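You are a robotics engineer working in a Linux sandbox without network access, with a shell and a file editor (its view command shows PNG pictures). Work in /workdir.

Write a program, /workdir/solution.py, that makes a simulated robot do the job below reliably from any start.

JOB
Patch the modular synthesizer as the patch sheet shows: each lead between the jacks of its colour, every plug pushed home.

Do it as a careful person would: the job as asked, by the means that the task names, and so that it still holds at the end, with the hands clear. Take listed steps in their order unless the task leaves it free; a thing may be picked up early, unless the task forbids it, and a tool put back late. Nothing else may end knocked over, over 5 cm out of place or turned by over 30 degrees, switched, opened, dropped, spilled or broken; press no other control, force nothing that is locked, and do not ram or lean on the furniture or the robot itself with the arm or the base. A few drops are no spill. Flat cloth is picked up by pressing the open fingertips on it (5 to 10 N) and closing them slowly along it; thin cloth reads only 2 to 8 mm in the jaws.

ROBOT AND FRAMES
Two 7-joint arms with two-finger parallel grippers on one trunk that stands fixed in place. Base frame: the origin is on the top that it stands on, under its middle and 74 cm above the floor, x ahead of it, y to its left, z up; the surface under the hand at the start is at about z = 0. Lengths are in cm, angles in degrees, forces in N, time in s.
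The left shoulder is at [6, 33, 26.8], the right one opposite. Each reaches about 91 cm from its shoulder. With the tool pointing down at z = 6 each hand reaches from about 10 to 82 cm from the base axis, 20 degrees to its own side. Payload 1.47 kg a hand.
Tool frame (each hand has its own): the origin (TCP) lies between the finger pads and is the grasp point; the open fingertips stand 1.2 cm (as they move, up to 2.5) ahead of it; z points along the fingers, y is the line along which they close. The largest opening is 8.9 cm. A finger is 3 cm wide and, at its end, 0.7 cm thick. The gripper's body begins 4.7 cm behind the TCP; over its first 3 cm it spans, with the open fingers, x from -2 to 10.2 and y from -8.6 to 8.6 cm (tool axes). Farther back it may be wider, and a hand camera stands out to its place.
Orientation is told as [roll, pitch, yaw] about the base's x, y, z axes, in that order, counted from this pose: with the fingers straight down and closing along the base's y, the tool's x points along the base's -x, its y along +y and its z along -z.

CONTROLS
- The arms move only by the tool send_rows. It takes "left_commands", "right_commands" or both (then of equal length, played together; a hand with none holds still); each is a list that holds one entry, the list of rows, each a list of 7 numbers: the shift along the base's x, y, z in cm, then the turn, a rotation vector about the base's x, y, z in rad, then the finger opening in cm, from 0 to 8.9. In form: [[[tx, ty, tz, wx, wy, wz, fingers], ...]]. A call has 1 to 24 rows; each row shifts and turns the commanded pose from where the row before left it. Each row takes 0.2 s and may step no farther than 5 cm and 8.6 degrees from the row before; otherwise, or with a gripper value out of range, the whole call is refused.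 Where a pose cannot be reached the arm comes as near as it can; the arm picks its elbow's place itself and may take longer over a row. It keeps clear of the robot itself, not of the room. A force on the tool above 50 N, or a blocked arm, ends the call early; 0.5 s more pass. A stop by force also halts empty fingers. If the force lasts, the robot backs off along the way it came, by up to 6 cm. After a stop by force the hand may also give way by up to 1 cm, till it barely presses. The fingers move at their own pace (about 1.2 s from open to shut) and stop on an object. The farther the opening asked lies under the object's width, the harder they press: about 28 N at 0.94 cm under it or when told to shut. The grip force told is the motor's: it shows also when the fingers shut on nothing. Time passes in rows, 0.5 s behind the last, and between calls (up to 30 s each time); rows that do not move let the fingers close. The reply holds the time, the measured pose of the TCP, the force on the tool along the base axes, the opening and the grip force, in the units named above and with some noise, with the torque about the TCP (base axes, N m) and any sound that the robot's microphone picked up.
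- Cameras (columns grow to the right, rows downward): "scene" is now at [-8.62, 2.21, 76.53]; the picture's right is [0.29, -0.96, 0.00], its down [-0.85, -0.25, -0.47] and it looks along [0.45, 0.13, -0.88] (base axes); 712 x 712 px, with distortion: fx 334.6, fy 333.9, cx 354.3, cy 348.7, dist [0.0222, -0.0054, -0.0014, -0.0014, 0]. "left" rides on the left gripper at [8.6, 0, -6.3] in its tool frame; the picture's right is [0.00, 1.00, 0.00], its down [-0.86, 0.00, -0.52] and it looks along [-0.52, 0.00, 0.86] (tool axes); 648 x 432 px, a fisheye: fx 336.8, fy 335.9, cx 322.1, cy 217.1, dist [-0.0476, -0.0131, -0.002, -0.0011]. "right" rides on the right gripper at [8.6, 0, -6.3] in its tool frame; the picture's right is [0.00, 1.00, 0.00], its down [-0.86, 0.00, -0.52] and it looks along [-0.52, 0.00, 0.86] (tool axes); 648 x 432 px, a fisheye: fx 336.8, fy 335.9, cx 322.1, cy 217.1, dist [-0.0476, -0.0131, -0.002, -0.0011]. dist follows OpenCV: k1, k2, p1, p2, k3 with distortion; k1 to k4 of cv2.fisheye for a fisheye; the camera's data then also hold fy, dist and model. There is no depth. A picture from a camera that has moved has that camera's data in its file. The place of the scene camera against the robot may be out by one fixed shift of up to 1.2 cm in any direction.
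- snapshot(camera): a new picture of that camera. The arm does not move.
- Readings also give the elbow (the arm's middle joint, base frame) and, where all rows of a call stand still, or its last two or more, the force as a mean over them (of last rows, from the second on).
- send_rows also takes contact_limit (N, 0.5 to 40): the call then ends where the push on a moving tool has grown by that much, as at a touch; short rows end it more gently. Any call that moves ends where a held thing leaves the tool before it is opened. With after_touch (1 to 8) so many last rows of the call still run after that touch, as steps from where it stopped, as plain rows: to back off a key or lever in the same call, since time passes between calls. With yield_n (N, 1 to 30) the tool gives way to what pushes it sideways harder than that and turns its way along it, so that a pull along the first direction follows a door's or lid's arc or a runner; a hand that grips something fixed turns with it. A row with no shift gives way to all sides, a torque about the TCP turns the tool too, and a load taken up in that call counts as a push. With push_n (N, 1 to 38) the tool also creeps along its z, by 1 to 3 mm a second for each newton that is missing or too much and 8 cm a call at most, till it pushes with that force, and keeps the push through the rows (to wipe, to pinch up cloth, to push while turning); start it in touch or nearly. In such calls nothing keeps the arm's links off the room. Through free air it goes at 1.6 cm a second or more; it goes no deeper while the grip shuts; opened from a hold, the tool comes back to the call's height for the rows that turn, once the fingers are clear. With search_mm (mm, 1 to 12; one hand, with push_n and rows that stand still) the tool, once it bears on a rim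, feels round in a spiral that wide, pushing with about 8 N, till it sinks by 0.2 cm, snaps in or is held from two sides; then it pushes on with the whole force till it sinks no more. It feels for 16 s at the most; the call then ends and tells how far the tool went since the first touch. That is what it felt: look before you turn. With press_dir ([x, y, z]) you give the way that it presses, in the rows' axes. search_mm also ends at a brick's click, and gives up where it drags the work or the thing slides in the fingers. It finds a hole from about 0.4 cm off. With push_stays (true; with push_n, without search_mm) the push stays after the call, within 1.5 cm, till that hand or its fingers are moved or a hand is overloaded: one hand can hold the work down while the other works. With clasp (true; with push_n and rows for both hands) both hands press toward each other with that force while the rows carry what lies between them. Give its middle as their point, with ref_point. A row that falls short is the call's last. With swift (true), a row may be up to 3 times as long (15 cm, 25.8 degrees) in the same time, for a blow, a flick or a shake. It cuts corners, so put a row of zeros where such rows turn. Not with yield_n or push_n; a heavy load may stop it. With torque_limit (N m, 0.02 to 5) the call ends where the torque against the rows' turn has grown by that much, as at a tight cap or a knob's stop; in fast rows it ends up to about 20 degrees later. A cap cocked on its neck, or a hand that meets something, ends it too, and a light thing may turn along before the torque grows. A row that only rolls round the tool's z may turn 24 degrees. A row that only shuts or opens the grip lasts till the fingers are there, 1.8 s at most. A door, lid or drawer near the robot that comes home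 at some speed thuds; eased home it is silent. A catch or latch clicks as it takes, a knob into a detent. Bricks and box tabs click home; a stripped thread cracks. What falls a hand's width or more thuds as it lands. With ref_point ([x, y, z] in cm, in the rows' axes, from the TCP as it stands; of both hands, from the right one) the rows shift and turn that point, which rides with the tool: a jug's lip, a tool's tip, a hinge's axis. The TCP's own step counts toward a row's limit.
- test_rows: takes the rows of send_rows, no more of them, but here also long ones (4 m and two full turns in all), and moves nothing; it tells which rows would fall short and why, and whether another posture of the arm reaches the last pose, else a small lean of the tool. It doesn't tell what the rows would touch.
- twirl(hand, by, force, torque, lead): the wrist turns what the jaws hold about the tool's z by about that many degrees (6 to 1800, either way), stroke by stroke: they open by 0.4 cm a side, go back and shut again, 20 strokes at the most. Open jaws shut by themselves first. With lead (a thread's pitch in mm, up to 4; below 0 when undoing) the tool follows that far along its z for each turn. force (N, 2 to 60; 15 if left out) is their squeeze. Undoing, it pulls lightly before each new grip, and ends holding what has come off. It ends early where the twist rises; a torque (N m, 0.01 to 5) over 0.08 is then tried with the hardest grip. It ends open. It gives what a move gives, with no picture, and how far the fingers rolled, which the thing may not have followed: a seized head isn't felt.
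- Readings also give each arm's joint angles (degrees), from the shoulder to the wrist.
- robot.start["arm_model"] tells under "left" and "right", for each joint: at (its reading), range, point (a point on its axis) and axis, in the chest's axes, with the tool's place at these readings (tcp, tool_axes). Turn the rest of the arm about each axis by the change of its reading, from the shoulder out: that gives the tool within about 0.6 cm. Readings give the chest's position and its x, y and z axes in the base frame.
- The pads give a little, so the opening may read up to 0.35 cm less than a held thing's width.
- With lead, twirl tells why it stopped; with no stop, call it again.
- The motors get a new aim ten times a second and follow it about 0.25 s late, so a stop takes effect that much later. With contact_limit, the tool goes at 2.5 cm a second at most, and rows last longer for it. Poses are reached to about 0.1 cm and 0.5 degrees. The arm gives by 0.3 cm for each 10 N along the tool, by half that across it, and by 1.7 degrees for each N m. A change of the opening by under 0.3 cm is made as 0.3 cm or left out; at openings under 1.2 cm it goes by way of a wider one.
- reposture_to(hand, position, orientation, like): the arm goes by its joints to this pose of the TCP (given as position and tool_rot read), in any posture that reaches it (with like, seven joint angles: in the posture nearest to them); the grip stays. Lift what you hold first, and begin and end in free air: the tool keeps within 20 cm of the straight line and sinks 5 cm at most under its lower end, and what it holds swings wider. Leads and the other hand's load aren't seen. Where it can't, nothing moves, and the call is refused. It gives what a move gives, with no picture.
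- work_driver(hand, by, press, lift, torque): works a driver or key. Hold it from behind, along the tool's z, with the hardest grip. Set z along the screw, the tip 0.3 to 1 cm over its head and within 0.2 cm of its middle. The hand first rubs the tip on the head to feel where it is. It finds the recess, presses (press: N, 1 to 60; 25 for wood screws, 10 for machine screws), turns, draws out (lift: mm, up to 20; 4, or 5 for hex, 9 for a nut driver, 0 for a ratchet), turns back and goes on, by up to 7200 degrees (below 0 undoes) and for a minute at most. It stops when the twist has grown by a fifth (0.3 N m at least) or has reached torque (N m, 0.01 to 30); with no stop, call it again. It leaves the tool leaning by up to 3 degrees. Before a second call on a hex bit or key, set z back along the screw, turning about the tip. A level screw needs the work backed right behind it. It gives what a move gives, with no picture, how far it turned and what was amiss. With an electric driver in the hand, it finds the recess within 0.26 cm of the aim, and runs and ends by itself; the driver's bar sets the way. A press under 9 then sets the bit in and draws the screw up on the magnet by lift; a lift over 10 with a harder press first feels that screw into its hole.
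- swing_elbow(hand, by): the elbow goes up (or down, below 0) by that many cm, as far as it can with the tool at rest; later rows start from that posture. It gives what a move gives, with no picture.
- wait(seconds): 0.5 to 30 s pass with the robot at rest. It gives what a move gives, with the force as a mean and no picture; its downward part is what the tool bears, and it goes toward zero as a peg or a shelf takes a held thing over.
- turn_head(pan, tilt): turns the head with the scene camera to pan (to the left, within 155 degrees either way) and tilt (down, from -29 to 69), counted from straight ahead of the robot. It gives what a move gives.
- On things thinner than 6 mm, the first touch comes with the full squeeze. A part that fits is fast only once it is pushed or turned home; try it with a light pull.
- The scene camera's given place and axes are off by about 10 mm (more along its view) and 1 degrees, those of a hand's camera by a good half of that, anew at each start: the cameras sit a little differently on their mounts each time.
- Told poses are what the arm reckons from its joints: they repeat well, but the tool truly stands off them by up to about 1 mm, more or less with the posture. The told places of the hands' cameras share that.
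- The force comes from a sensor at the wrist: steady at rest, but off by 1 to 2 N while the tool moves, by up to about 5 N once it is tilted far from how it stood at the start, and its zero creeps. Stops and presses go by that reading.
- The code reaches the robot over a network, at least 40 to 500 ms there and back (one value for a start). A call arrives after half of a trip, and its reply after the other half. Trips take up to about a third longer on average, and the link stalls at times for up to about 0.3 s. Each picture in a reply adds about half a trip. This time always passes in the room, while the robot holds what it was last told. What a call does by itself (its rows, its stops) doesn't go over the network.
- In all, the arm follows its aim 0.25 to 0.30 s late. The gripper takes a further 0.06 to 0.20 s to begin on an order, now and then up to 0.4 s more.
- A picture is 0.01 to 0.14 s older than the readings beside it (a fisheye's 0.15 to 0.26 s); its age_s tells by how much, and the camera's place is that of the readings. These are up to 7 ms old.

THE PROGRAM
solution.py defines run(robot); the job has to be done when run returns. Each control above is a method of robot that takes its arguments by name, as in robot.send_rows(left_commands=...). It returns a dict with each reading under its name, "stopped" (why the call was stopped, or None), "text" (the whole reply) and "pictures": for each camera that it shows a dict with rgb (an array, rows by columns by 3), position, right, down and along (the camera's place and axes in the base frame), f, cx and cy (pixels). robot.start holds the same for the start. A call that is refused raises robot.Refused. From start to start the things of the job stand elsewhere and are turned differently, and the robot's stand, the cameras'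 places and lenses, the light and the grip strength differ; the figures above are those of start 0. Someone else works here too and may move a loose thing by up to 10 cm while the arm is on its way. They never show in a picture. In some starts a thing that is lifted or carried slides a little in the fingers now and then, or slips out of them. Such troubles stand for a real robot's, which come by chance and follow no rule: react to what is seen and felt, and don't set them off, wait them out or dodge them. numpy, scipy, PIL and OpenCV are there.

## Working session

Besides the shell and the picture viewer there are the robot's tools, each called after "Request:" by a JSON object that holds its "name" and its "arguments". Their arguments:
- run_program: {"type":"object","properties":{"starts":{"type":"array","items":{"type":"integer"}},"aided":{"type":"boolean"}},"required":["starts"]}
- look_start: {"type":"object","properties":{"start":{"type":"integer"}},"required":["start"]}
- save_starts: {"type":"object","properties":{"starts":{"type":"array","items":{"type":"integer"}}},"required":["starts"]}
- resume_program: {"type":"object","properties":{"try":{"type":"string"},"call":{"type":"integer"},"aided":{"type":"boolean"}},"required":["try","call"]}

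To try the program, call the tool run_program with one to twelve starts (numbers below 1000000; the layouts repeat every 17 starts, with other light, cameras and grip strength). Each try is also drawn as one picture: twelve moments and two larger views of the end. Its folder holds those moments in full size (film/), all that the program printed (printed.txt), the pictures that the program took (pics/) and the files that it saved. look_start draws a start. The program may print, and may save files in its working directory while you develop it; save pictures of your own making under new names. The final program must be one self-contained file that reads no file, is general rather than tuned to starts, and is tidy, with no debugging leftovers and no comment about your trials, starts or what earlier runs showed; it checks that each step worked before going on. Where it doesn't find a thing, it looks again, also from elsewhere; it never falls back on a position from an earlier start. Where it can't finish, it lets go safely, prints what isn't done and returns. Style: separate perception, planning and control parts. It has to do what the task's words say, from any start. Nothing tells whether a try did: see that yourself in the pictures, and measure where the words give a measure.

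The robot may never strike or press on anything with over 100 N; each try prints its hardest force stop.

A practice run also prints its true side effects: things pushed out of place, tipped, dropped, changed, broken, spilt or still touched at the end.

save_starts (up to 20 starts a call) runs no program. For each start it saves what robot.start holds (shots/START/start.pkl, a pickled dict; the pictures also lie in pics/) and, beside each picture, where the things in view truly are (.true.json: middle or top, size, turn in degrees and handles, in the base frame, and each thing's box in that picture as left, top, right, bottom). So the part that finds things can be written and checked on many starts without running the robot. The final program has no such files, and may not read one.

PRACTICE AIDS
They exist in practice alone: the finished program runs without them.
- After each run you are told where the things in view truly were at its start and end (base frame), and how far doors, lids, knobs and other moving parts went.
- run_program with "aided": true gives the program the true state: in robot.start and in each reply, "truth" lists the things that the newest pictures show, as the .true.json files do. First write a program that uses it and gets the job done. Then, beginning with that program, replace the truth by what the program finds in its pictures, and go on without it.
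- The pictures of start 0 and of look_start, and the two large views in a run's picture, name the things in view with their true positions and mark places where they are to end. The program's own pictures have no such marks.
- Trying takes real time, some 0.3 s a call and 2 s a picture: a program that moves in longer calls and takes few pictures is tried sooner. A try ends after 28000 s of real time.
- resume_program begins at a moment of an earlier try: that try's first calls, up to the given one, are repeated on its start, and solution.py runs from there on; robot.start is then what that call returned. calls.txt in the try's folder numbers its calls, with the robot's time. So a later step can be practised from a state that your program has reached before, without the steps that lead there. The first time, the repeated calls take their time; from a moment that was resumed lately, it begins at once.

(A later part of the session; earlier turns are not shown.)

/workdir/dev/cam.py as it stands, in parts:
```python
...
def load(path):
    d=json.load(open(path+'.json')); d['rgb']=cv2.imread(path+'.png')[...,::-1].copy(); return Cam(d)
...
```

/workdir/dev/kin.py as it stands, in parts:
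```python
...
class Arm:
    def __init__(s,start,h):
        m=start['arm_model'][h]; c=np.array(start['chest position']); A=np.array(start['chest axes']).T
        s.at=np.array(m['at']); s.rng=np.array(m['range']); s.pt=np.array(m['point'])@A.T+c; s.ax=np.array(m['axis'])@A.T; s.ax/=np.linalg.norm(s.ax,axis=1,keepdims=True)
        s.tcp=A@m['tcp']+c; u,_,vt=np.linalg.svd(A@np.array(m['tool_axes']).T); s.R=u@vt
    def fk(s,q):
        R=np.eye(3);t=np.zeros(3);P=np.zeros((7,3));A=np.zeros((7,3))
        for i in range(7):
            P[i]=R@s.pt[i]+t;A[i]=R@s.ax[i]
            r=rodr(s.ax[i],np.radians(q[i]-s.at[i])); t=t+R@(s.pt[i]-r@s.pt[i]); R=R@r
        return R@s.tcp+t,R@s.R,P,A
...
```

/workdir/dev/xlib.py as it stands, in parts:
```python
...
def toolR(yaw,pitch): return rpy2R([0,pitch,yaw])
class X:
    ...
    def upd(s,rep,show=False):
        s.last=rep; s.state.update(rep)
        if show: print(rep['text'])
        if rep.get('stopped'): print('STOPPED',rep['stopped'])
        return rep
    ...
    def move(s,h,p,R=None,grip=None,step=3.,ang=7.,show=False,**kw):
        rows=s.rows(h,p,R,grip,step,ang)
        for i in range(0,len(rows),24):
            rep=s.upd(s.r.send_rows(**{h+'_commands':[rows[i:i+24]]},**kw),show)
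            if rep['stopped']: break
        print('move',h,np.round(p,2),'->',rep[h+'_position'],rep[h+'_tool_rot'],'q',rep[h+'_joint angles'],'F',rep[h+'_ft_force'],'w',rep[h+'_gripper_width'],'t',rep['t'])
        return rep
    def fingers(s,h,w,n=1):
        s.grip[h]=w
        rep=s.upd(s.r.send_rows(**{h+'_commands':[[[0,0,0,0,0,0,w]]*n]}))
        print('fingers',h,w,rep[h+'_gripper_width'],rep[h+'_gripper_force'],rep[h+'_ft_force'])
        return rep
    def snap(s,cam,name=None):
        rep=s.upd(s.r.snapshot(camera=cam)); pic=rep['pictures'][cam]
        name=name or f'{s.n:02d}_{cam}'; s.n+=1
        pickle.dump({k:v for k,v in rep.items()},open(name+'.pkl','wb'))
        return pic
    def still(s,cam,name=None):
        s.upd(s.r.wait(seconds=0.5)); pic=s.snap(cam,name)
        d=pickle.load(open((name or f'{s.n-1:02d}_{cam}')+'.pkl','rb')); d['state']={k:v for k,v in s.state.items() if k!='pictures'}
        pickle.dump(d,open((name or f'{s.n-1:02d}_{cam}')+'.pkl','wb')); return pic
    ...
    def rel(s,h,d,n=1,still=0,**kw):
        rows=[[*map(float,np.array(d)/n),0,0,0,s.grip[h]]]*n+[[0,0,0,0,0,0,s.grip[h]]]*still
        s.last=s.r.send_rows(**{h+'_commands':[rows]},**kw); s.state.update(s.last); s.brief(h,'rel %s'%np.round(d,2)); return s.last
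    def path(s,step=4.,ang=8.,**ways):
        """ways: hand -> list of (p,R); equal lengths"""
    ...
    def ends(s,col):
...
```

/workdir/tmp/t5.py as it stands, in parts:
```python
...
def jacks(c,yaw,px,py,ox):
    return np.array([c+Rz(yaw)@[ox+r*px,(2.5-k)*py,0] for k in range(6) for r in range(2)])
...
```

View /workdir/tmp/a.png

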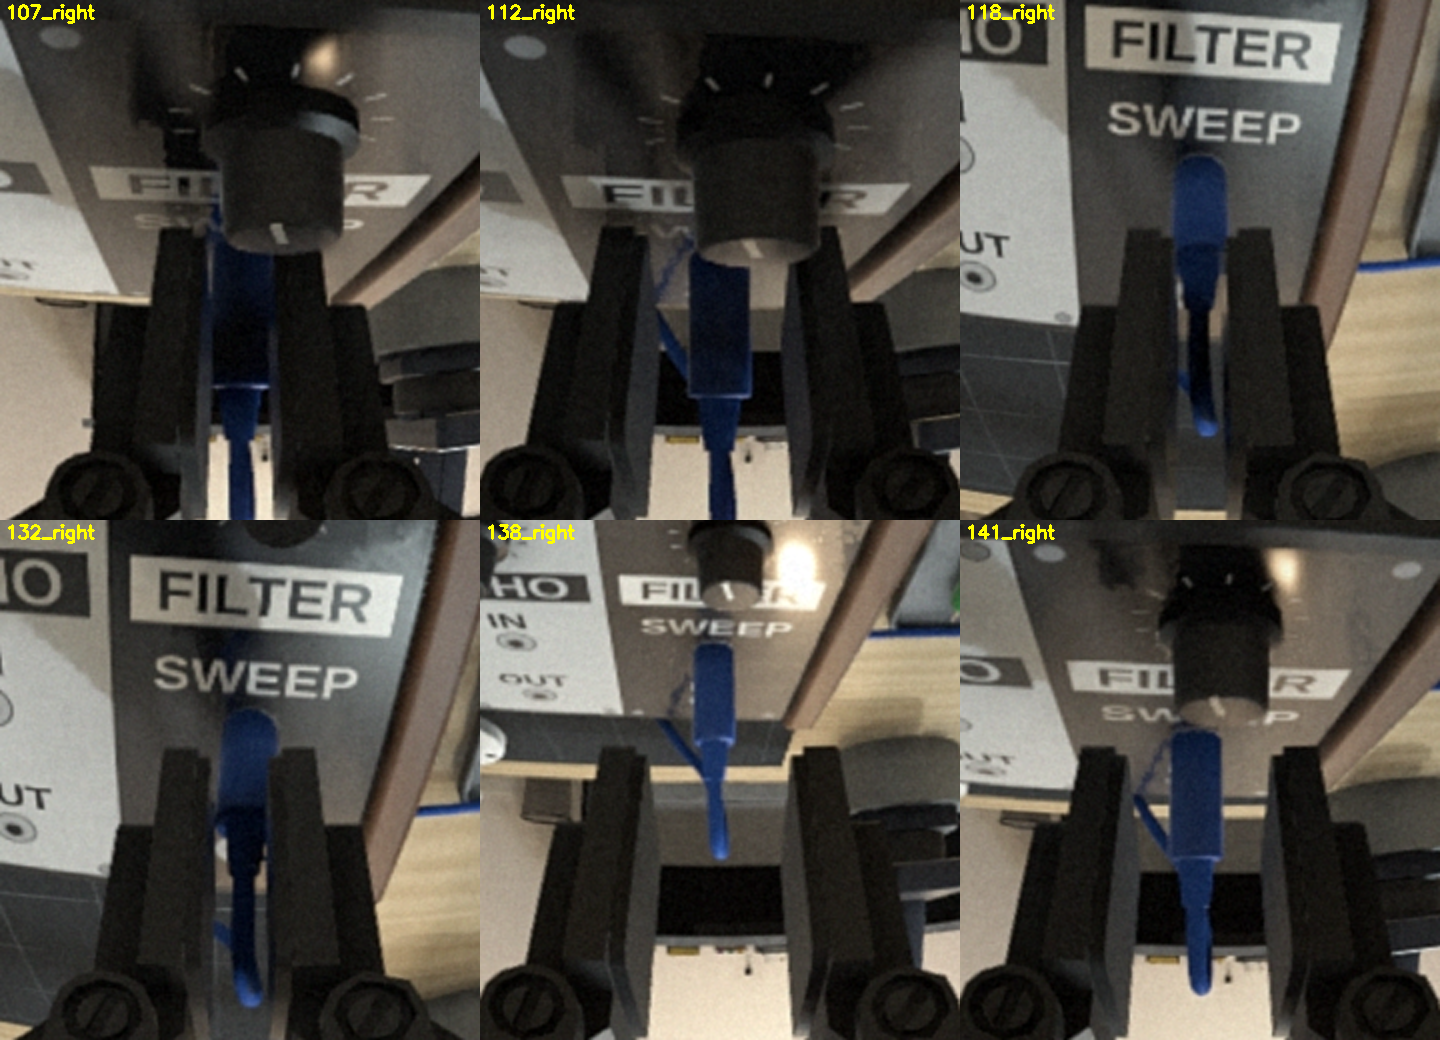

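```bash
cd /workdir; cat > dev/e8.py <<'EOF'
def run(robot):
    x=X(robot); h='right'; x.grip[h]=2.2
    def brief(h,tag=''):
        r=x.last; print(tag,r['t'],r[h+'_position'],r[h+'_tool_rot'],'F',r[h+'_ft_force'],'M',r[h+'_moment'],'w',r[h+'_gripper_width'],[l[:60] for l in r['text'].split('\n') if l.startswith(('heard','stopped','the right'))])
    x.brief=brief
    x.upd(robot.wait(seconds=0.5)); x.brief(h,'begin')
    def plug(): x.snap('scene'); print('   ',x.ends('blue')[-1])
    x.rel(h,[-0.6,0,1.9],2,still=1)
    x.fingers(h,0)
    F=np.zeros(3)
    for i in range(10):
        r=x.rel(h,[F[0]*0.02,F[1]*0.03,-0.2],1,still=2); F=np.array(r['right_ft_force'])
        if F[2]>28 or 'snap' in r['text']: break
    plug()
    for i in range(9):
        r=x.rel(h,[F[0]*0.02,F[1]*0.03,0.3],1,still=2); F=np.array(r['right_ft_force'])
        if r['right_position'][2]>10.6: break
    plug()
    x.rel(h,[0,0,-1.5],10,contact_limit=8)
    plug()
    x.fingers(h,1.8)
    R=toolR(-179,-30); c=np.array([1.5,0,2.45]); top=np.array([29.15,13.1,8.6])
    x.move(h,top-R@c+[0,0,0.5],R); x.fingers(h,0); x.still(h)
    x.upd(robot.send_rows(right_commands=[[[0,0,-0.2,0,0,0,0]]*12],contact_limit=30)); x.brief(h,'push')
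    x.still(h); print(x.ends('blue')[-1])
EOF
cat dev/xlib.py dev/e8.py > solution.py
```

```text
(no output)
```

Request:
{"name": "resume_program", "arguments": {"try": "runs/006_start3", "call": 74, "aided": true}}

```text
start 3: the program ran to its end; ended at 133 s after 28 calls; force stops 0; side effects: synth blue lead b is still touched; picture: runs/012_start3/film.png
truly, at the start (base frame, cm): red patch lead middle [37.7, 60.9, 0.8]; red plug middle [27.8, 62.5, 1.1], turned -87.0 degrees; red plug middle [28.0, 58.5, 1.1], turned -87.0 degrees; yellow patch lead middle [38.0, 52.9, 0.8]; yellow plug middle [28.2, 54.5, 1.1], turned -87.0 degrees; yellow plug middle [28.4, 50.5, 1.1], turned -87.0 degrees; green patch lead middle [35.4, 1.5, 0.8]; green plug middle [25.7, 3.5, 1.1], turned -90.0 degrees; green plug middle [25.6, -0.5, 1.1], turned -90.0 degrees; blue patch lead middle [35.4, -6.5, 0.8]; blue plug middle [25.6, -4.5, 1.1], turned -90.0 degrees; blue plug middle [25.6, -8.5, 1.1], turned -90.0 degrees; purple patch lead middle [35.4, -14.5, 0.8]; purple plug middle [25.6, -12.5, 1.1], turned -90.0 degrees; purple plug middle [25.6, -16.5, 1.1], turned -90.0 degrees; modular synthesizer middle [30.8, 26.9, 3.3], turned -93.0 degrees
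truly, at the end (base frame, cm): red patch lead middle [37.7, 60.9, 0.8]; red plug middle [27.8, 62.5, 1.1], turned -87.0 degrees; red plug middle [28.0, 58.5, 1.1], turned -87.0 degrees; yellow patch lead middle [38.0, 52.9, 0.8]; yellow plug middle [28.2, 54.5, 1.1], turned -87.0 degrees; yellow plug middle [28.4, 50.5, 1.1], turned -87.0 degrees; green patch lead middle [35.4, 1.5, 0.8]; green plug middle [25.7, 3.5, 1.1], turned -90.0 degrees; green plug middle [25.6, -0.5, 1.1], turned -90.0 degrees; blue patch lead middle [23.5, 11.2, 4.2]; blue plug middle [22.7, -1.5, 1.1], turned 9.0 degrees; blue plug middle [29.2, 13.2, 6.9], turned 89.0 degrees; purple patch lead middle [35.4, -14.5, 0.8]; purple plug middle [25.6, -12.5, 1.1], turned -90.0 degrees; purple plug middle [25.6, -16.5, 1.1], turned -90.0 degrees; modular synthesizer middle [30.8, 26.9, 3.3], turned -93.0 degrees
3.14, 9.81] [0.1, -30.2, -178.7] F [-1.4, -2.3, 7.4] M [-0.11, 0.18, 0.09] w 1.13 []
rel [-0.03 -0.07 -0.2 ] 105.5 [30.72, 13.15, 9.8] [-0.1, -30.2, -178.7] F [-1.4, -1.9, 10.4] M [-0.08, 0.22, 0.08] w 1.13 []
rel [-0.03 -0.06 -0.2 ] 106.9 [30.72, 13.14, 9.79] [-0.4, -30.2, -178.5] F [-1.0, -0.8, 12.9] M [-0.04, 0.25, 0.07] w 1.13 []
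rel [-0.02 -0.02 -0.2 ] 108.2 [30.74, 13.15, 9.74] [-0.4, -30.2, -178.5] F [-1.1, -1.1, 14.3] M [-0.05, 0.3, 0.07] w 1.13 []
rel [-0.02 -0.03 -0.2 ] 109.6 [30.68, 13.13, 9.33] [-0.5, -30.0, -178.6] F [-0.4, 0.5, 11.4] M [0.01, 0.16, 0.04] w 1.13 ['heard: snap']
    (array([29.2, 13.1,  6.4]), array([ 0.,  0., -1.]), 91.0, 1)
rel [-0.01  0.02  0.3 ] 111.4 [30.66, 13.13, 9.33] [-0.5, -29.9, -178.6] F [0.6, 2.7, 5.5] M [0.1, 0.06, 0.03] w 1.13 []
rel [0.01 0.08 0.3 ] 112.7 [30.62, 13.14, 9.33] [-0.4, -29.8, -178.8] F [1.6, 3.2, 0.4] M [0.12, -0.05, 0.02] w 1.13 []
rel [0.03 0.1  0.3 ] 114.1 [30.6, 13.14, 9.33] [-0.1, -29.7, -178.9] F [2.0, 3.2, -0.1] M [0.13, -0.14, 0.02] w 1.13 []
rel [0.04 0.1  0.3 ] 115.4 [30.57, 13.13, 9.34] [0.2, -29.7, -179.0] F [1.8, 2.6, -3.0] M [0.07, -0.21, 0.04] w 1.13 []
rel [0.04 0.08 0.3 ] 116.8 [30.64, 13.25, 10.15] [0.2, -29.9, -178.8] F [0.1, -2.2, -2.5] M [-0.08, 0.02, 0.07] w 1.13 []
rel [ 0.   -0.07  0.3 ] 118.3 [30.65, 13.23, 10.46] [-0.1, -30.1, -178.7] F [-0.6, 0.1, 0.9] M [0.03, 0.07, 0.04] w 1.13 ['heard: pop']
rel [-0.01  0.    0.3 ] 119.7 [30.66, 13.21, 10.66] [-0.1, -30.0, -178.7] F [-0.2, 0.3, -0.5] M [-0.02, -0.01, 0.08] w 1.13 []
    (array([29.1, 13.2,  7.7]), array([-0.04,  0.  , -1.  ]), 91.0, 1)
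rel [ 0.   0.  -1.5] 122.7 [30.71, 13.26, 9.91] [-0.1, -30.2, -178.6] F [0.4, 0.5, -0.7] M [0.02, 0.04, 0.06] w 1.13 ['stopped in row 10 (right hand): the force on the tool change']
    (array([29.2, 13.2,  6.9]), array([ 0.,  0., -1.]), 92.0, 2)
fingers right 1.8 1.76 0.1 [-0.1, 0.2, -0.5]
move right [29.08 13.1  11.97] -> [29.05, 13.09, 11.96] [-0.1, -29.8, -179.2] q [55.9, 29.1, -3.0, 96.6, 25.5, 75.3, 41.1] F [0.1, -0.1, -0.6] w 1.76 t 125.3
fingers right 0 0.59 26.2 [0.1, 0.3, -0.6]
STOPPED stopped in row 12 (right hand): the force on the tool changed by as much as was asked; the commanded pose now lies on the row's line, as far along as the tool got
push 131.7 [29.46, 13.27, 11.37] [-0.5, -29.5, -179.0] F [-0.8, -2.8, 0.9] M [-0.09, 0.12, 0.05] w 0.66 ['stopped in row 12 (right hand): the force on the tool change']
(array([29.2, 13.2,  6.9]), array([-0.07, -0.04, -1.  ]), 89.0, 4)
```

```bash
cd /workdir; cat runs/012_start3/printed.txt | cut -c1-200
```

```text
begin 98.7 [31.32, 13.19, 8.59] [-0.3, -30.6, -178.6] F [0.2, 0.2, -0.2] M [-0.01, 0.04, 0.07] w 2.18 []
rel [-0.6  0.   1.9] 100.1 [30.67, 13.1, 9.83] [0.1, -29.9, -178.8] F [-0.3, 0.2, -0.4] M [0.0, -0.02, 0.06] w 2.18 []
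fingers right 0 1.13 26.7 [-0.3, 0.0, -0.5]
rel [ 0.   0.  -0.2] 102.8 [30.68, 13.1, 9.81] [0.1, -30.1, -178.8] F [-1.2, -1.4, 3.9] M [-0.09, 0.06, 0.08] w 1.13 []
rel [-0.02 -0.04 -0.2 ] 104.2 [30.7, 13.14, 9.81] [0.1, -30.2, -178.7] F [-1.4, -2.3, 7.4] M [-0.11, 0.18, 0.09] w 1.13 []
rel [-0.03 -0.07 -0.2 ] 105.5 [30.72, 13.15, 9.8] [-0.1, -30.2, -178.7] F [-1.4, -1.9, 10.4] M [-0.08, 0.22, 0.08] w 1.13 []
rel [-0.03 -0.06 -0.2 ] 106.9 [30.72, 13.14, 9.79] [-0.4, -30.2, -178.5] F [-1.0, -0.8, 12.9] M [-0.04, 0.25, 0.07] w 1.13 []
rel [-0.02 -0.02 -0.2 ] 108.2 [30.74, 13.15, 9.74] [-0.4, -30.2, -178.5] F [-1.1, -1.1, 14.3] M [-0.05, 0.3, 0.07] w 1.13 []
rel [-0.02 -0.03 -0.2 ] 109.6 [30.68, 13.13, 9.33] [-0.5, -30.0, -178.6] F [-0.4, 0.5, 11.4] M [0.01, 0.16, 0.04] w 1.13 ['heard: snap']
    (array([29.2, 13.1,  6.4]), array([ 0.,  0., -1.]), 91.0, 1)
rel [-0.01  0.02  0.3 ] 111.4 [30.66, 13.13, 9.33] [-0.5, -29.9, -178.6] F [0.6, 2.7, 5.5] M [0.1, 0.06, 0.03] w 1.13 []
rel [0.01 0.08 0.3 ] 112.7 [30.62, 13.14, 9.33] [-0.4, -29.8, -178.8] F [1.6, 3.2, 0.4] M [0.12, -0.05, 0.02] w 1.13 []
rel [0.03 0.1  0.3 ] 114.1 [30.6, 13.14, 9.33] [-0.1, -29.7, -178.9] F [2.0, 3.2, -0.1] M [0.13, -0.14, 0.02] w 1.13 []
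rel [0.04 0.1  0.3 ] 115.4 [30.57, 13.13, 9.34] [0.2, -29.7, -179.0] F [1.8, 2.6, -3.0] M [0.07, -0.21, 0.04] w 1.13 []
rel [0.04 0.08 0.3 ] 116.8 [30.64, 13.25, 10.15] [0.2, -29.9, -178.8] F [0.1, -2.2, -2.5] M [-0.08, 0.02, 0.07] w 1.13 []
rel [ 0.   -0.07  0.3 ] 118.3 [30.65, 13.23, 10.46] [-0.1, -30.1, -178.7] F [-0.6, 0.1, 0.9] M [0.03, 0.07, 0.04] w 1.13 ['heard: pop']
rel [-0.01  0.    0.3 ] 119.7 [30.66, 13.21, 10.66] [-0.1, -30.0, -178.7] F [-0.2, 0.3, -0.5] M [-0.02, -0.01, 0.08] w 1.13 []
    (array([29.1, 13.2,  7.7]), array([-0.04,  0.  , -1.  ]), 91.0, 1)
rel [ 0.   0.  -1.5] 122.7 [30.71, 13.26, 9.91] [-0.1, -30.2, -178.6] F [0.4, 0.5, -0.7] M [0.02, 0.04, 0.06] w 1.13 ['stopped in row 10 (right hand): the force on the tool change']
    (array([29.2, 13.2,  6.9]), array([ 0.,  0., -1.]), 92.0, 2)
fingers right 1.8 1.76 0.1 [-0.1, 0.2, -0.5]
move right [29.08 13.1  11.97] -> [29.05, 13.09, 11.96] [-0.1, -29.8, -179.2] q [55.9, 29.1, -3.0, 96.6, 25.5, 75.3, 41.1] F [0.1, -0.1, -0.6] w 1.76 t 125.3
fingers right 0 0.59 26.2 [0.1, 0.3, -0.6]
STOPPED stopped in row 12 (right hand): the force on the tool changed by as much as was asked; the commanded pose now lies on the row's line, as far along as the tool got
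push 131.7 [29.46, 13.27, 11.37] [-0.5, -29.5, -179.0] F [-0.8, -2.8, 0.9] M [-0.09, 0.12, 0.05] w 0.66 ['stopped in row 12 (right hand): the force on the tool change']
(array([29.2, 13.2,  6.9]), array([-0.07, -0.04, -1.  ]), 89.0, 4)
```

```bash
cd /workdir; cat > tmp/u1.py <<'EOF'
import sys,glob,json; sys.path.insert(0,'dev')
from kin import *; from xlib import *
np.set_printoptions(precision=1,suppress=True,linewidth=200)
for s in list(range(0,22)):
    st=pickle.load(open(f'shots/{s}/start.pkl','rb'))
    T={}
    for f in glob.glob(f'shots/{s}/pics/*.true.json'):
        d=json.load(open(f)); d=d if isinstance(d,list) else d.get('things',d)
        for t in d: T.setdefault(t['name'],t)
    g=lambda n:(T[n].get('centre') ,T[n].get('yaw')) if n in T else None
    print(s,'L',st['left_position'],np.array(st['left_joint angles']).round().astype(int),'R',st['right_position'],np.array(st['right_joint angles']).round().astype(int),'syn',g('modular synthesizer'),'sheet',g('patch sheet'))
print(st['arm_model']['left']); print(T.keys())
a=Arm(st,'right'); x,R,P,A=a.fk(np.zeros(7)); print(x,P,A,a.rng)
EOF
python3 tmp/u1.py
```

```text
0 L [17.97, 71.24, 26.63] [-70 -15  -2 126   0  69 108] R [37.71, -10.64, 33.64] [  47  -18  -10  117   -3   81 -142] syn None sheet None
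1 L [9.95, 72.87, 34.41] [-81 -15  -3 114  -1  82  96] R [46.27, 3.03, 27.54] [  34   12    9   94   -2   74 -137] syn None sheet ([50.4, 27.6, 13.3], -96.0)
2 L [6.83, 73.08, 30.78] [-87 -15  -1 120   0  76  92] R [54.94, -33.02, 30.74] [ 104  -33  -84  100  -33   85 -155] syn None sheet None
3 L [35.3, 29.8, 33.42] [  56  -46  -32  130  -22   91 -148] R [39.01, -3.51, 33.29] [  38   -7    3  108    0   80 -138] syn ([30.8, 26.9, 3.3], -93.0) sheet None
4 L [17.15, 71.45, 33.62] [-50 -16 -21 115  -6  81 112] R [38.34, -7.8, 33.87] [  44  -13   -5  113   -1   81 -141] syn None sheet None
5 L [13.63, 72.34, 30.95] [-77 -15  -2 119   0  76 101] R [39.06, -3.03, 28.97] [  80   -8  -36  114   -5   73 -134] syn None sheet None
6 L [10.19, 72.85, 30.22] [-83 -15  -1 120   0  75  96] R [46.33, 0.92, 34.6] [  31   10   10   86   -2   84 -138] syn None sheet None
7 L [14.6, 72.12, 30.78] [-76 -15  -1 120   0  76 103] R [46.28, 0.05, 36.04] [  31    9    9   84   -2   87 -140] syn None sheet None
8 L [37.72, 26.86, 35.94] [  50  -35  -27  122  -15   89 -153] R [39.01, -3.35, 29.25] [  38   -7    4  114    0   73 -138] syn None sheet None
9 L [34.29, 31.06, 34.62] [  62  -52  -34  129  -26   96 -144] R [46.31, 0.39, 29.28] [  30    9   11   96   -2   76 -139] syn ([32.3, 26.3, 3.3], -96.0) sheet None
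10 L [12.7, 72.49, 29.76] [-77 -15  -3 121  -1  74 100] R [46.24, -0.75, 36.37] [  28    8   12   85   -2   87 -140] syn None sheet None
11 L [11.37, 72.72, 26.63] [-82 -14   0 126   0  69  98] R [38.94, -4.34, 33.72] [  37   -8    4  108    0   80 -139] syn None sheet None
12 L [17.98, 71.27, 30.47] [-69 -15  -3 120  -1  75 108] R [49.35, -10.91, 28.08] [  16    2   11  106    0   72 -153] syn None sheet None
13 L [13.41, 72.32, 29.77] [-78 -15  -1 121   0  74 101] R [46.24, -2.75, 36.17] [  27    6   11   89   -1   86 -142] syn None sheet None
14 L [42.37, 34.93, 29.66] [  68  -44  -52  125  -33   86 -152] R [51.19, -0.14, 32.5] [  15   18   26   80   -8   84 -139] syn None sheet ([57.9, 24.1, 13.3], -89.0)
15 L [13.13, 72.42, 27.83] [-79 -15  -1 124   0  71 100] R [46.25, 1.46, 26.44] [  29   11   13   98   -2   72 -138] syn None sheet ([57.1, 20.0, 13.3], -87.0)
16 L [14.69, 72.11, 30.17] [-76 -15  -2 121   0  75 103] R [38.95, -3.94, 32.39] [  38   -8    4  110    0   78 -139] syn None sheet None
17 L [18.05, 71.25, 29.1] [-71 -15  -1 122   0  73 108] R [38.52, -7.07, 33.21] [  39  -12    0  113    0   80 -141] syn None sheet None
18 L [9.9, 72.85, 28.86] [-83 -15  -1 122   0  72  96] R [46.26, -0.76, 34.49] [  30    8    9   88   -1   84 -140] syn None sheet None
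19 L [6.81, 73.05, 36.86] [-85 -15  -3 109  -1  86  92] R [54.96, -33.01, 21.62] [ 105  -38  -89  111  -40   74 -151] syn None sheet None
20 L [15.55, 71.89, 30.37] [-74 -15  -2 120   0  75 104] R [38.79, -5.72, 28.97] [  35  -10    4  118    1   72 -141] syn None sheet None
21 L [17.17, 71.42, 28.92] [-72 -15  -1 122   0  73 107] R [38.84, -4.7, 33.26] [  37   -9    4  109    0   80 -140] syn None sheet None
{'at': [-72.43, -15.13, -1.25, 122.53, -0.33, 72.64, 106.55], 'range': [[-175.0, 175.0], [-116.0, 118.0], [-175.0, 175.0], [-3.0, 181.0], [-175.0, 175.0], [-95.0, 178.0], [-175.0, 175.0]], 'point': [[6.0, 33.0, 0.0], [6.0, 33.0, 0.0], [3.69, 25.71, 28.29], [5.11, 30.57, 29.66], [14.99, 64.15, 26.81], [14.99, 64.15, 26.81], [17.15, 71.43, 17.1]], 'axis': [[0.0, 0.0, -1.0], [-0.9533, 0.3019, 0.0], [0.0788, 0.2489, -0.9653], [-0.9595, 0.2818, -0.0057], [-0.2705, -0.9151, 0.2991], [-0.959, 0.2835, -0.0002], [0.0, 0.0008, 1.0]], 'slides': [False, False, False, False, False, False, False], 'tcp': [17.15, 71.42, 2.12], 'tool_axes': [[-1.0, -0.0015, 0.0], [-0.0015, 1.0, -0.0008], [0.0, -0.0008, -1.0]]}
dict_keys(['red patch lead', 'red plug', 'yellow patch lead', 'yellow plug', 'green patch lead', 'green plug', 'blue patch lead', 'blue plug', 'purple patch lead', 'purple plug', 'teal t-shirt'])
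[ -4.1 -33.  115. ] [[  6.  -33.   26.8]
 [  6.  -33.   26.8]
 [  6.  -33.   56.1]
 [ 11.3 -33.   56.1]
 [  3.5 -33.   90.4]
 [  3.5 -33.   90.4]
 [ -4.1 -33.  100.1]] [[ 0.  0.  1.]
 [ 0.  1.  0.]
 [ 0. -0.  1.]
 [ 0.  1.  0.]
 [ 0. -0.  1.]
 [ 0.  1.  0.]
 [ 0. -0.  1.]] [[-175.  175.]
 [-116.  118.]
 [-175.  175.]
 [  -3.  181.]
 [-175.  175.]
 [ -95.  178.]
 [-175.  175.]]
```

```bash
cd /workdir; df -h . | tail -1; mkdir -p src; cat > src/a_head.py <<'EOF'
"""Patch a modular synthesizer as its patch sheet shows.

One hand picks a lead up by a plug and lets it hang, the other takes the
hanging plug, and each hand then pushes its plug home in its jack.
Lengths are in cm, angles in degrees, forces in N.
"""
import itertools

import cv2
import numpy as np
from scipy.optimize import least_squares
from scipy.spatial.transform import Rotation

# =============================================================================
# Shapes of the things and of the gripper
# =============================================================================

HANDS = ("left", "right")
OTHER = {"left": "right", "right": "left"}
SIDE = {"left": 1.0, "right": -1.0}
UP = np.array([0.0, 0.0, 1.0])

# Hue and usual strength of each colour of lead.
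COLOURS = {"red": (3.0, 1.2), "yellow": (47.0, 1.05), "green": (128.0, 0.7),
           "blue": (222.0, 0.9), "purple": (280.0, 0.6)}

# A plug is told by the middle of its barrel's front face and the way its pin points.
PIN, BARREL, TAIL = 1.45, 2.9, 1.1
BARREL_R, TAIL_R, CABLE_R = 0.55, 0.29, 0.2
CABLE = 30.0

# A jack is (column, row): columns from the left, row 0 the upper and farther one.
JACKS = list(itertools.product(range(6), range(2)))
COLUMN_PITCH, ROW_PITCH, PANEL_HEIGHT = 5.554, 4.0, 5.3
KNOB_BEHIND, KNOB_HEIGHT = 5.6, 1.3

# The sheet: right of its middle (u) and up its slope (v).
SHEET_SIZE, SHEET_LEAN = (42.0, 29.7), 27.0
SHEET_PITCH, SHEET_ROWS, SHEET_KNOBS = 6.3, (19.5, 14.3), 23.8

# The two corners of a fingertip in the tool frame: off and on the camera's side.
HEEL, TOE = np.array([-1.5, 0.0, 2.42]), np.array([1.5, 0.0, 2.45])


class Mishap(Exception):
    """A step did not work out; the job may go on from what is found then."""


def unit(vector):
    return np.asarray(vector, float) / np.linalg.norm(vector)


def heading(angle):
    return np.array([np.cos(np.radians(angle)), np.sin(np.radians(angle)), 0.0])


def bearing(vector):
    return np.degrees(np.arctan2(vector[1], vector[0]))


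def wrapped(angle):
    return (angle + 180.0) % 360.0 - 180.0


def turn(yaw, pitch=0.0):
    (cy, sy, _), (cp, sp, _) = heading(yaw), heading(pitch)
    return np.array([[cy * cp, -sy, cy * sp], [sy * cp, cy, sy * sp], [-sp, 0.0, cp]])


def tool_axes(pose):
    """The tool's axes at a pose, which is [x, y, z, yaw, pitch]."""
    return turn(pose[3], pose[4]) * [-1.0, 1.0, -1.0]


def pose_with(tool_point, at, yaw, pitch):
    """The pose that brings a point of the tool frame to a place."""
    pose = np.array([0.0, 0.0, 0.0, yaw, pitch])
    pose[:3] = at - tool_axes(pose) @ tool_point
    return pose


def shifted(pose, shift):
    return pose + np.r_[shift, 0.0, 0.0]


class Plug:
    def __init__(self, front, way):
        self.front, self.way = np.asarray(front, float), unit(way)

    def behind(self, distance):
        """The point on the axis so far behind the barrel's front."""
        return self.front - np.multiply.outer(distance, self.way)

    @property
    def tip(self):
        return self.behind(-PIN)

    def in_base(self, place, axes):
        return Plug(place + axes @ self.front, axes @ self.way)

    def in_tool(self, place, axes):
        """As the closed pads hold it: in the plane between them."""
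        flat = np.array([1.0, 0.0, 1.0])
        return Plug((self.front - place) @ axes * flat, self.way @ axes * flat)

    @property
    def slant(self):
        """Of a held plug: its angle from the fingers toward the camera."""
        return np.degrees(np.arctan2(self.way[0], self.way[2]))


class Panel:
    """The synthesizer's panel, told by the middle of its field of jacks."""

    def __init__(self, middle, yaw):
        self.middle, self.yaw = np.asarray(middle, float), yaw

    def point(self, back, left, up=0.0):
        return self.middle + turn(self.yaw) @ [back, left, up]

    def jack(self, jack):
        return self.point((0.5 - jack[1]) * ROW_PITCH, (2.5 - jack[0]) * COLUMN_PITCH)

    def knob(self, column):
        return self.point(ROW_PITCH / 2 + KNOB_BEHIND, (2.5 - column) * COLUMN_PITCH)


class Sheet:
    """The patch sheet, told by the middle of its lower edge."""

    def __init__(self, foot, yaw):
        self.foot, self.yaw = np.asarray(foot, float), yaw
        self.back, left, self.up = turn(yaw, SHEET_LEAN).T
        self.right = -left

    def point(self, u, v):
        return self.foot + u * self.right + v * self.up


EOF
cat > src/c_plan.py <<'EOF'
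# =============================================================================
# Planning
# =============================================================================

class ArmModel:
    """An arm's kinematics, and the joint motion that follows a row of poses."""

    def __init__(self, start, hand):
        model = start["arm_model"][hand]
        chest, axes = np.array(start["chest position"]), np.array(start["chest axes"])
        self.zero, self.limits = np.array(model["at"]), np.array(model["range"])
        self.points = np.array(model["point"]) @ axes + chest
        self.axes = np.array([unit(axis) for axis in np.array(model["axis"]) @ axes])
        self.tcp = np.array(model["tcp"]) @ axes + chest
        self.tool = Rotation.from_matrix((np.array(model["tool_axes"]) @ axes).T).as_matrix()

    def forward(self, joints):
        """The tool's place and axes, and a point and the axis of each joint."""
        turns = Rotation.from_rotvec(self.axes * np.radians(joints - self.zero)[:, None]).as_matrix()
        spin, shift = np.eye(3), np.zeros(3)
        points, axes = np.zeros((7, 3)), np.zeros((7, 3))
        for i in range(7):
            points[i], axes[i] = spin @ self.points[i] + shift, spin @ self.axes[i]
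            spin = spin @ turns[i]
            shift = points[i] - spin @ self.points[i]
        return spin @ self.tcp + shift, spin @ self.tool, points, axes

    def reach(self, pose, joints):
        """The nearest joint angles that give the pose, or None."""
        goal = tool_axes(pose)
        low, high = self.limits[:, 0] + 1.0, self.limits[:, 1] - 1.0
        for _ in range(12):
            place, tool, points, axes = self.forward(joints)
            off = goal @ tool.T
            twist = 0.5 * np.array([off[2, 1] - off[1, 2], off[0, 2] - off[2, 0], off[1, 0] - off[0, 1]])
            error = np.r_[pose[:3] - place, 20.0 * twist]
            if np.linalg.norm(error) < 0.1:
                return joints
            jacobian = np.r_[np.cross(axes, place - points).T, 20.0 * axes.T]
            for _ in range(2):
                step = jacobian.T @ np.linalg.solve(jacobian @ jacobian.T + np.eye(6), error)
                jacobian[:, ((joints <= low) & (step < 0)) | ((joints >= high) & (step > 0))] = 0.0
            step *= min(1.0, 0.25 / (np.abs(step).max() + 1e-9))
            joints = np.clip(joints + np.degrees(step), low, high)
        return None

    def balls(self, joints, hand_balls):
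        """Balls (x, y, z, radius) that cover the arm and its hand."""
        place, tool, points, axes = self.forward(joints)
        shoulder, elbow, wrist = points[1].copy(), points[3], points[5]
        shoulder[2] = self.points[2, 2] * 0.0 + self.shoulder_height
        bend = wrist + 0.65 * axes[4] * ((elbow - wrist) @ axes[4])
        links = [(shoulder, elbow, 7.0, 5), (elbow, bend, 6.5, 3), (bend, wrist, 5.5, 6)]
        arm = [np.c_[np.linspace(a, b, count), np.full(count, radius)] for a, b, radius, count in links]
        return np.vstack([np.c_[hand_balls[:, :3] @ tool.T + place, hand_balls[:, 3]], *arm])

    shoulder_height = 26.8


def hand_balls(opening, held=None):
    """Balls (x, y, z, radius) in the tool frame that cover a hand and its plug."""
    half, knuckle = opening / 2, 4.5 + 0.31 * opening
    one_side = [(x, half + 0.35, z, 0.35) for x in (-1.15, 0.0, 1.15) for z in (2.08, 1.2)]
    one_side += [(x, half + 0.65, z, 0.7) for x in (-0.85, 0.85) for z in (0.2, -1.0)]
    one_side += [(0.0, half + 1.0, -2.3, 1.6), (0.0, (half + 1.0 + knuckle) / 2, -3.4, 1.6),
                 (0.0, knuckle, -4.4, 1.7), (0.0, 3.0, -6.9, 2.5), (0.0, 2.1, -10.0, 3.3),
                 (-4.3, 0.6, -9.8, 1.9), (-4.3, 0.6, -11.0, 1.9)]
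    one_side += [(x, 1.25, z, 0.4) for x, z in ((9.75, -5.7), (10.9, -7.75), (7.7, -7.05), (8.85, -9.0))]
    balls = one_side + [(x, -y, z, r) for x, y, z, r in one_side]
    balls += [(0.0, 0.0, -6.9, 2.5), (9.3, 0.0, -7.4, 1.7), (6.8, 0.0, -9.0, 1.6), (4.5, 0.0, -9.8, 1.6),
              (0.0, 0.0, -14.0, 4.3), (0.0, 0.0, -18.0, 4.6), (0.0, -5.3, -17.0, 1.8),
              (0.0, 0.0, -22.0, 5.0), (0.0, 0.0, -26.0, 5.3)]
    if held is not None:
        balls += [(*held.behind(-0.9), 0.5), (*held.behind(0.4), 0.6)]
    return np.array(balls)


class Room:
    """What the arms have to keep clear of, as boxes."""

    def __init__(self):
        self.boxes = {}
        self.put("table", [40.0, 0.0, -10.0], np.eye(3), [100.0, 200.0, 10.0])
        self.put("mast", [-2.0, 0.0, 35.0], np.eye(3), [6.0, 5.0, 35.0])
        self.put("head", [-5.0, 1.0, 76.0], np.eye(3), [9.0, 9.0, 8.0])

    def put(self, name, middle, axes, half):
        self.boxes[name] = (np.asarray(middle, float), axes, np.asarray(half, float))

    def put_synth(self, panel, filled):
        axes = turn(panel.yaw)
        self.boxes = {name: box for name, box in self.boxes.items() if name not in JACKS}
        self.put("case", panel.point(2.6, 0.0, -PANEL_HEIGHT / 2), axes, [7.1, 18.0, PANEL_HEIGHT / 2])
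        for column in range(6):
            self.put(f"knob {column}", panel.knob(column), axes, [1.1, 1.1, KNOB_HEIGHT + 0.3])
        for jack in filled:
            self.put(jack, panel.jack(jack), axes, [BARREL_R, BARREL_R, BARREL + TAIL + 0.5])

    def put_sheet(self, sheet):
        width, height = SHEET_SIZE
        axes = np.c_[sheet.back, sheet.right, sheet.up]
        self.put("sheet", sheet.point(0.0, height / 2) + 4.0 * sheet.back, axes, [5.0, width / 2 + 1, height / 2 + 1])
        self.put("wall", sheet.foot + 40.0 * heading(0.0), np.eye(3), [20.0, 200.0, 150.0])

    def clearance(self, balls, without=()):
        middles, axes, halves = (np.array(part) for part in
                                 zip(*(box for name, box in self.boxes.items() if name not in without)))
        beyond = np.abs((balls[None, :, :3] - middles[:, None]) @ axes) - halves[:, None]
        distance = np.linalg.norm(np.maximum(beyond, 0.0), axis=2) + np.minimum(beyond.max(axis=2), 0.0)
        return distance.min(axis=0) - balls[:, 3]


def sampled(starts, ways, speed=4.0):
    """Poses, one a row, that lead each hand through its waypoints in step with the other."""
    poses = {hand: [starts[hand]] for hand in ways}
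    legs = len(next(iter(ways.values())))
    for leg in range(legs):
        moves = {hand: ways[hand][leg] - poses[hand][-1] for hand in ways}
        rows = max(max(np.linalg.norm(m[:3]) / speed, np.linalg.norm(m[3:]) / 8.2) for m in moves.values())
        steps = np.ones(max(1, int(np.ceil(rows))))
        if rows > 2.5:
            steps = np.r_[[0.3, 0.7] if leg == 0 else [1.0], steps[2:], [0.7, 0.3] if leg == legs - 1 else [1.0]]
        for hand in ways:
            poses[hand] += list(poses[hand][-1] + np.outer(np.cumsum(steps) / steps.sum(), moves[hand]))
    return poses


EOF
cat > dev/hook.py <<'EOF'


# ---- development only: log every call
import pickle as _pk, time as _tm
class _Logged:
    def __init__(s, robot):
        s._r = robot; s.Refused = robot.Refused; s.start = robot.start; s.log = []; s.truth = robot.start.get('truth')
        s._add('start', {}, robot.start); s.t = robot.start.get('t', 0)
    def _add(s, name, kw, rep):
        d = dict(rep)
        if 'pictures' in d: d['pictures'] = {c: {k: v for k, v in p.items() if k != 'rgb'} for c, p in d['pictures'].items()}
        s.log.append((name, kw, d))
    def __getattr__(s, name):
        f = getattr(s._r, name)
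        def call(**kw):
            try: rep = f(**kw)
            except s.Refused as e:
                s.log.append((name, kw, {'refused': str(e)})); raise
            s._add(name, kw, rep); s.t = rep.get('t', s.t)
            if rep.get('truth') is not None: s.truth = rep['truth']
            return rep
        return call
_run = run
def run(robot):
    global _R
    _R = _Logged(robot)
    try: _run(_R)
    finally:
        _pk.dump(_R.log, open('log.pkl', 'wb')); print('cpu', round(_tm.process_time(), 1))
EOF
```

```text
/dev/vda        252G  1.7G   80G   3% /
```

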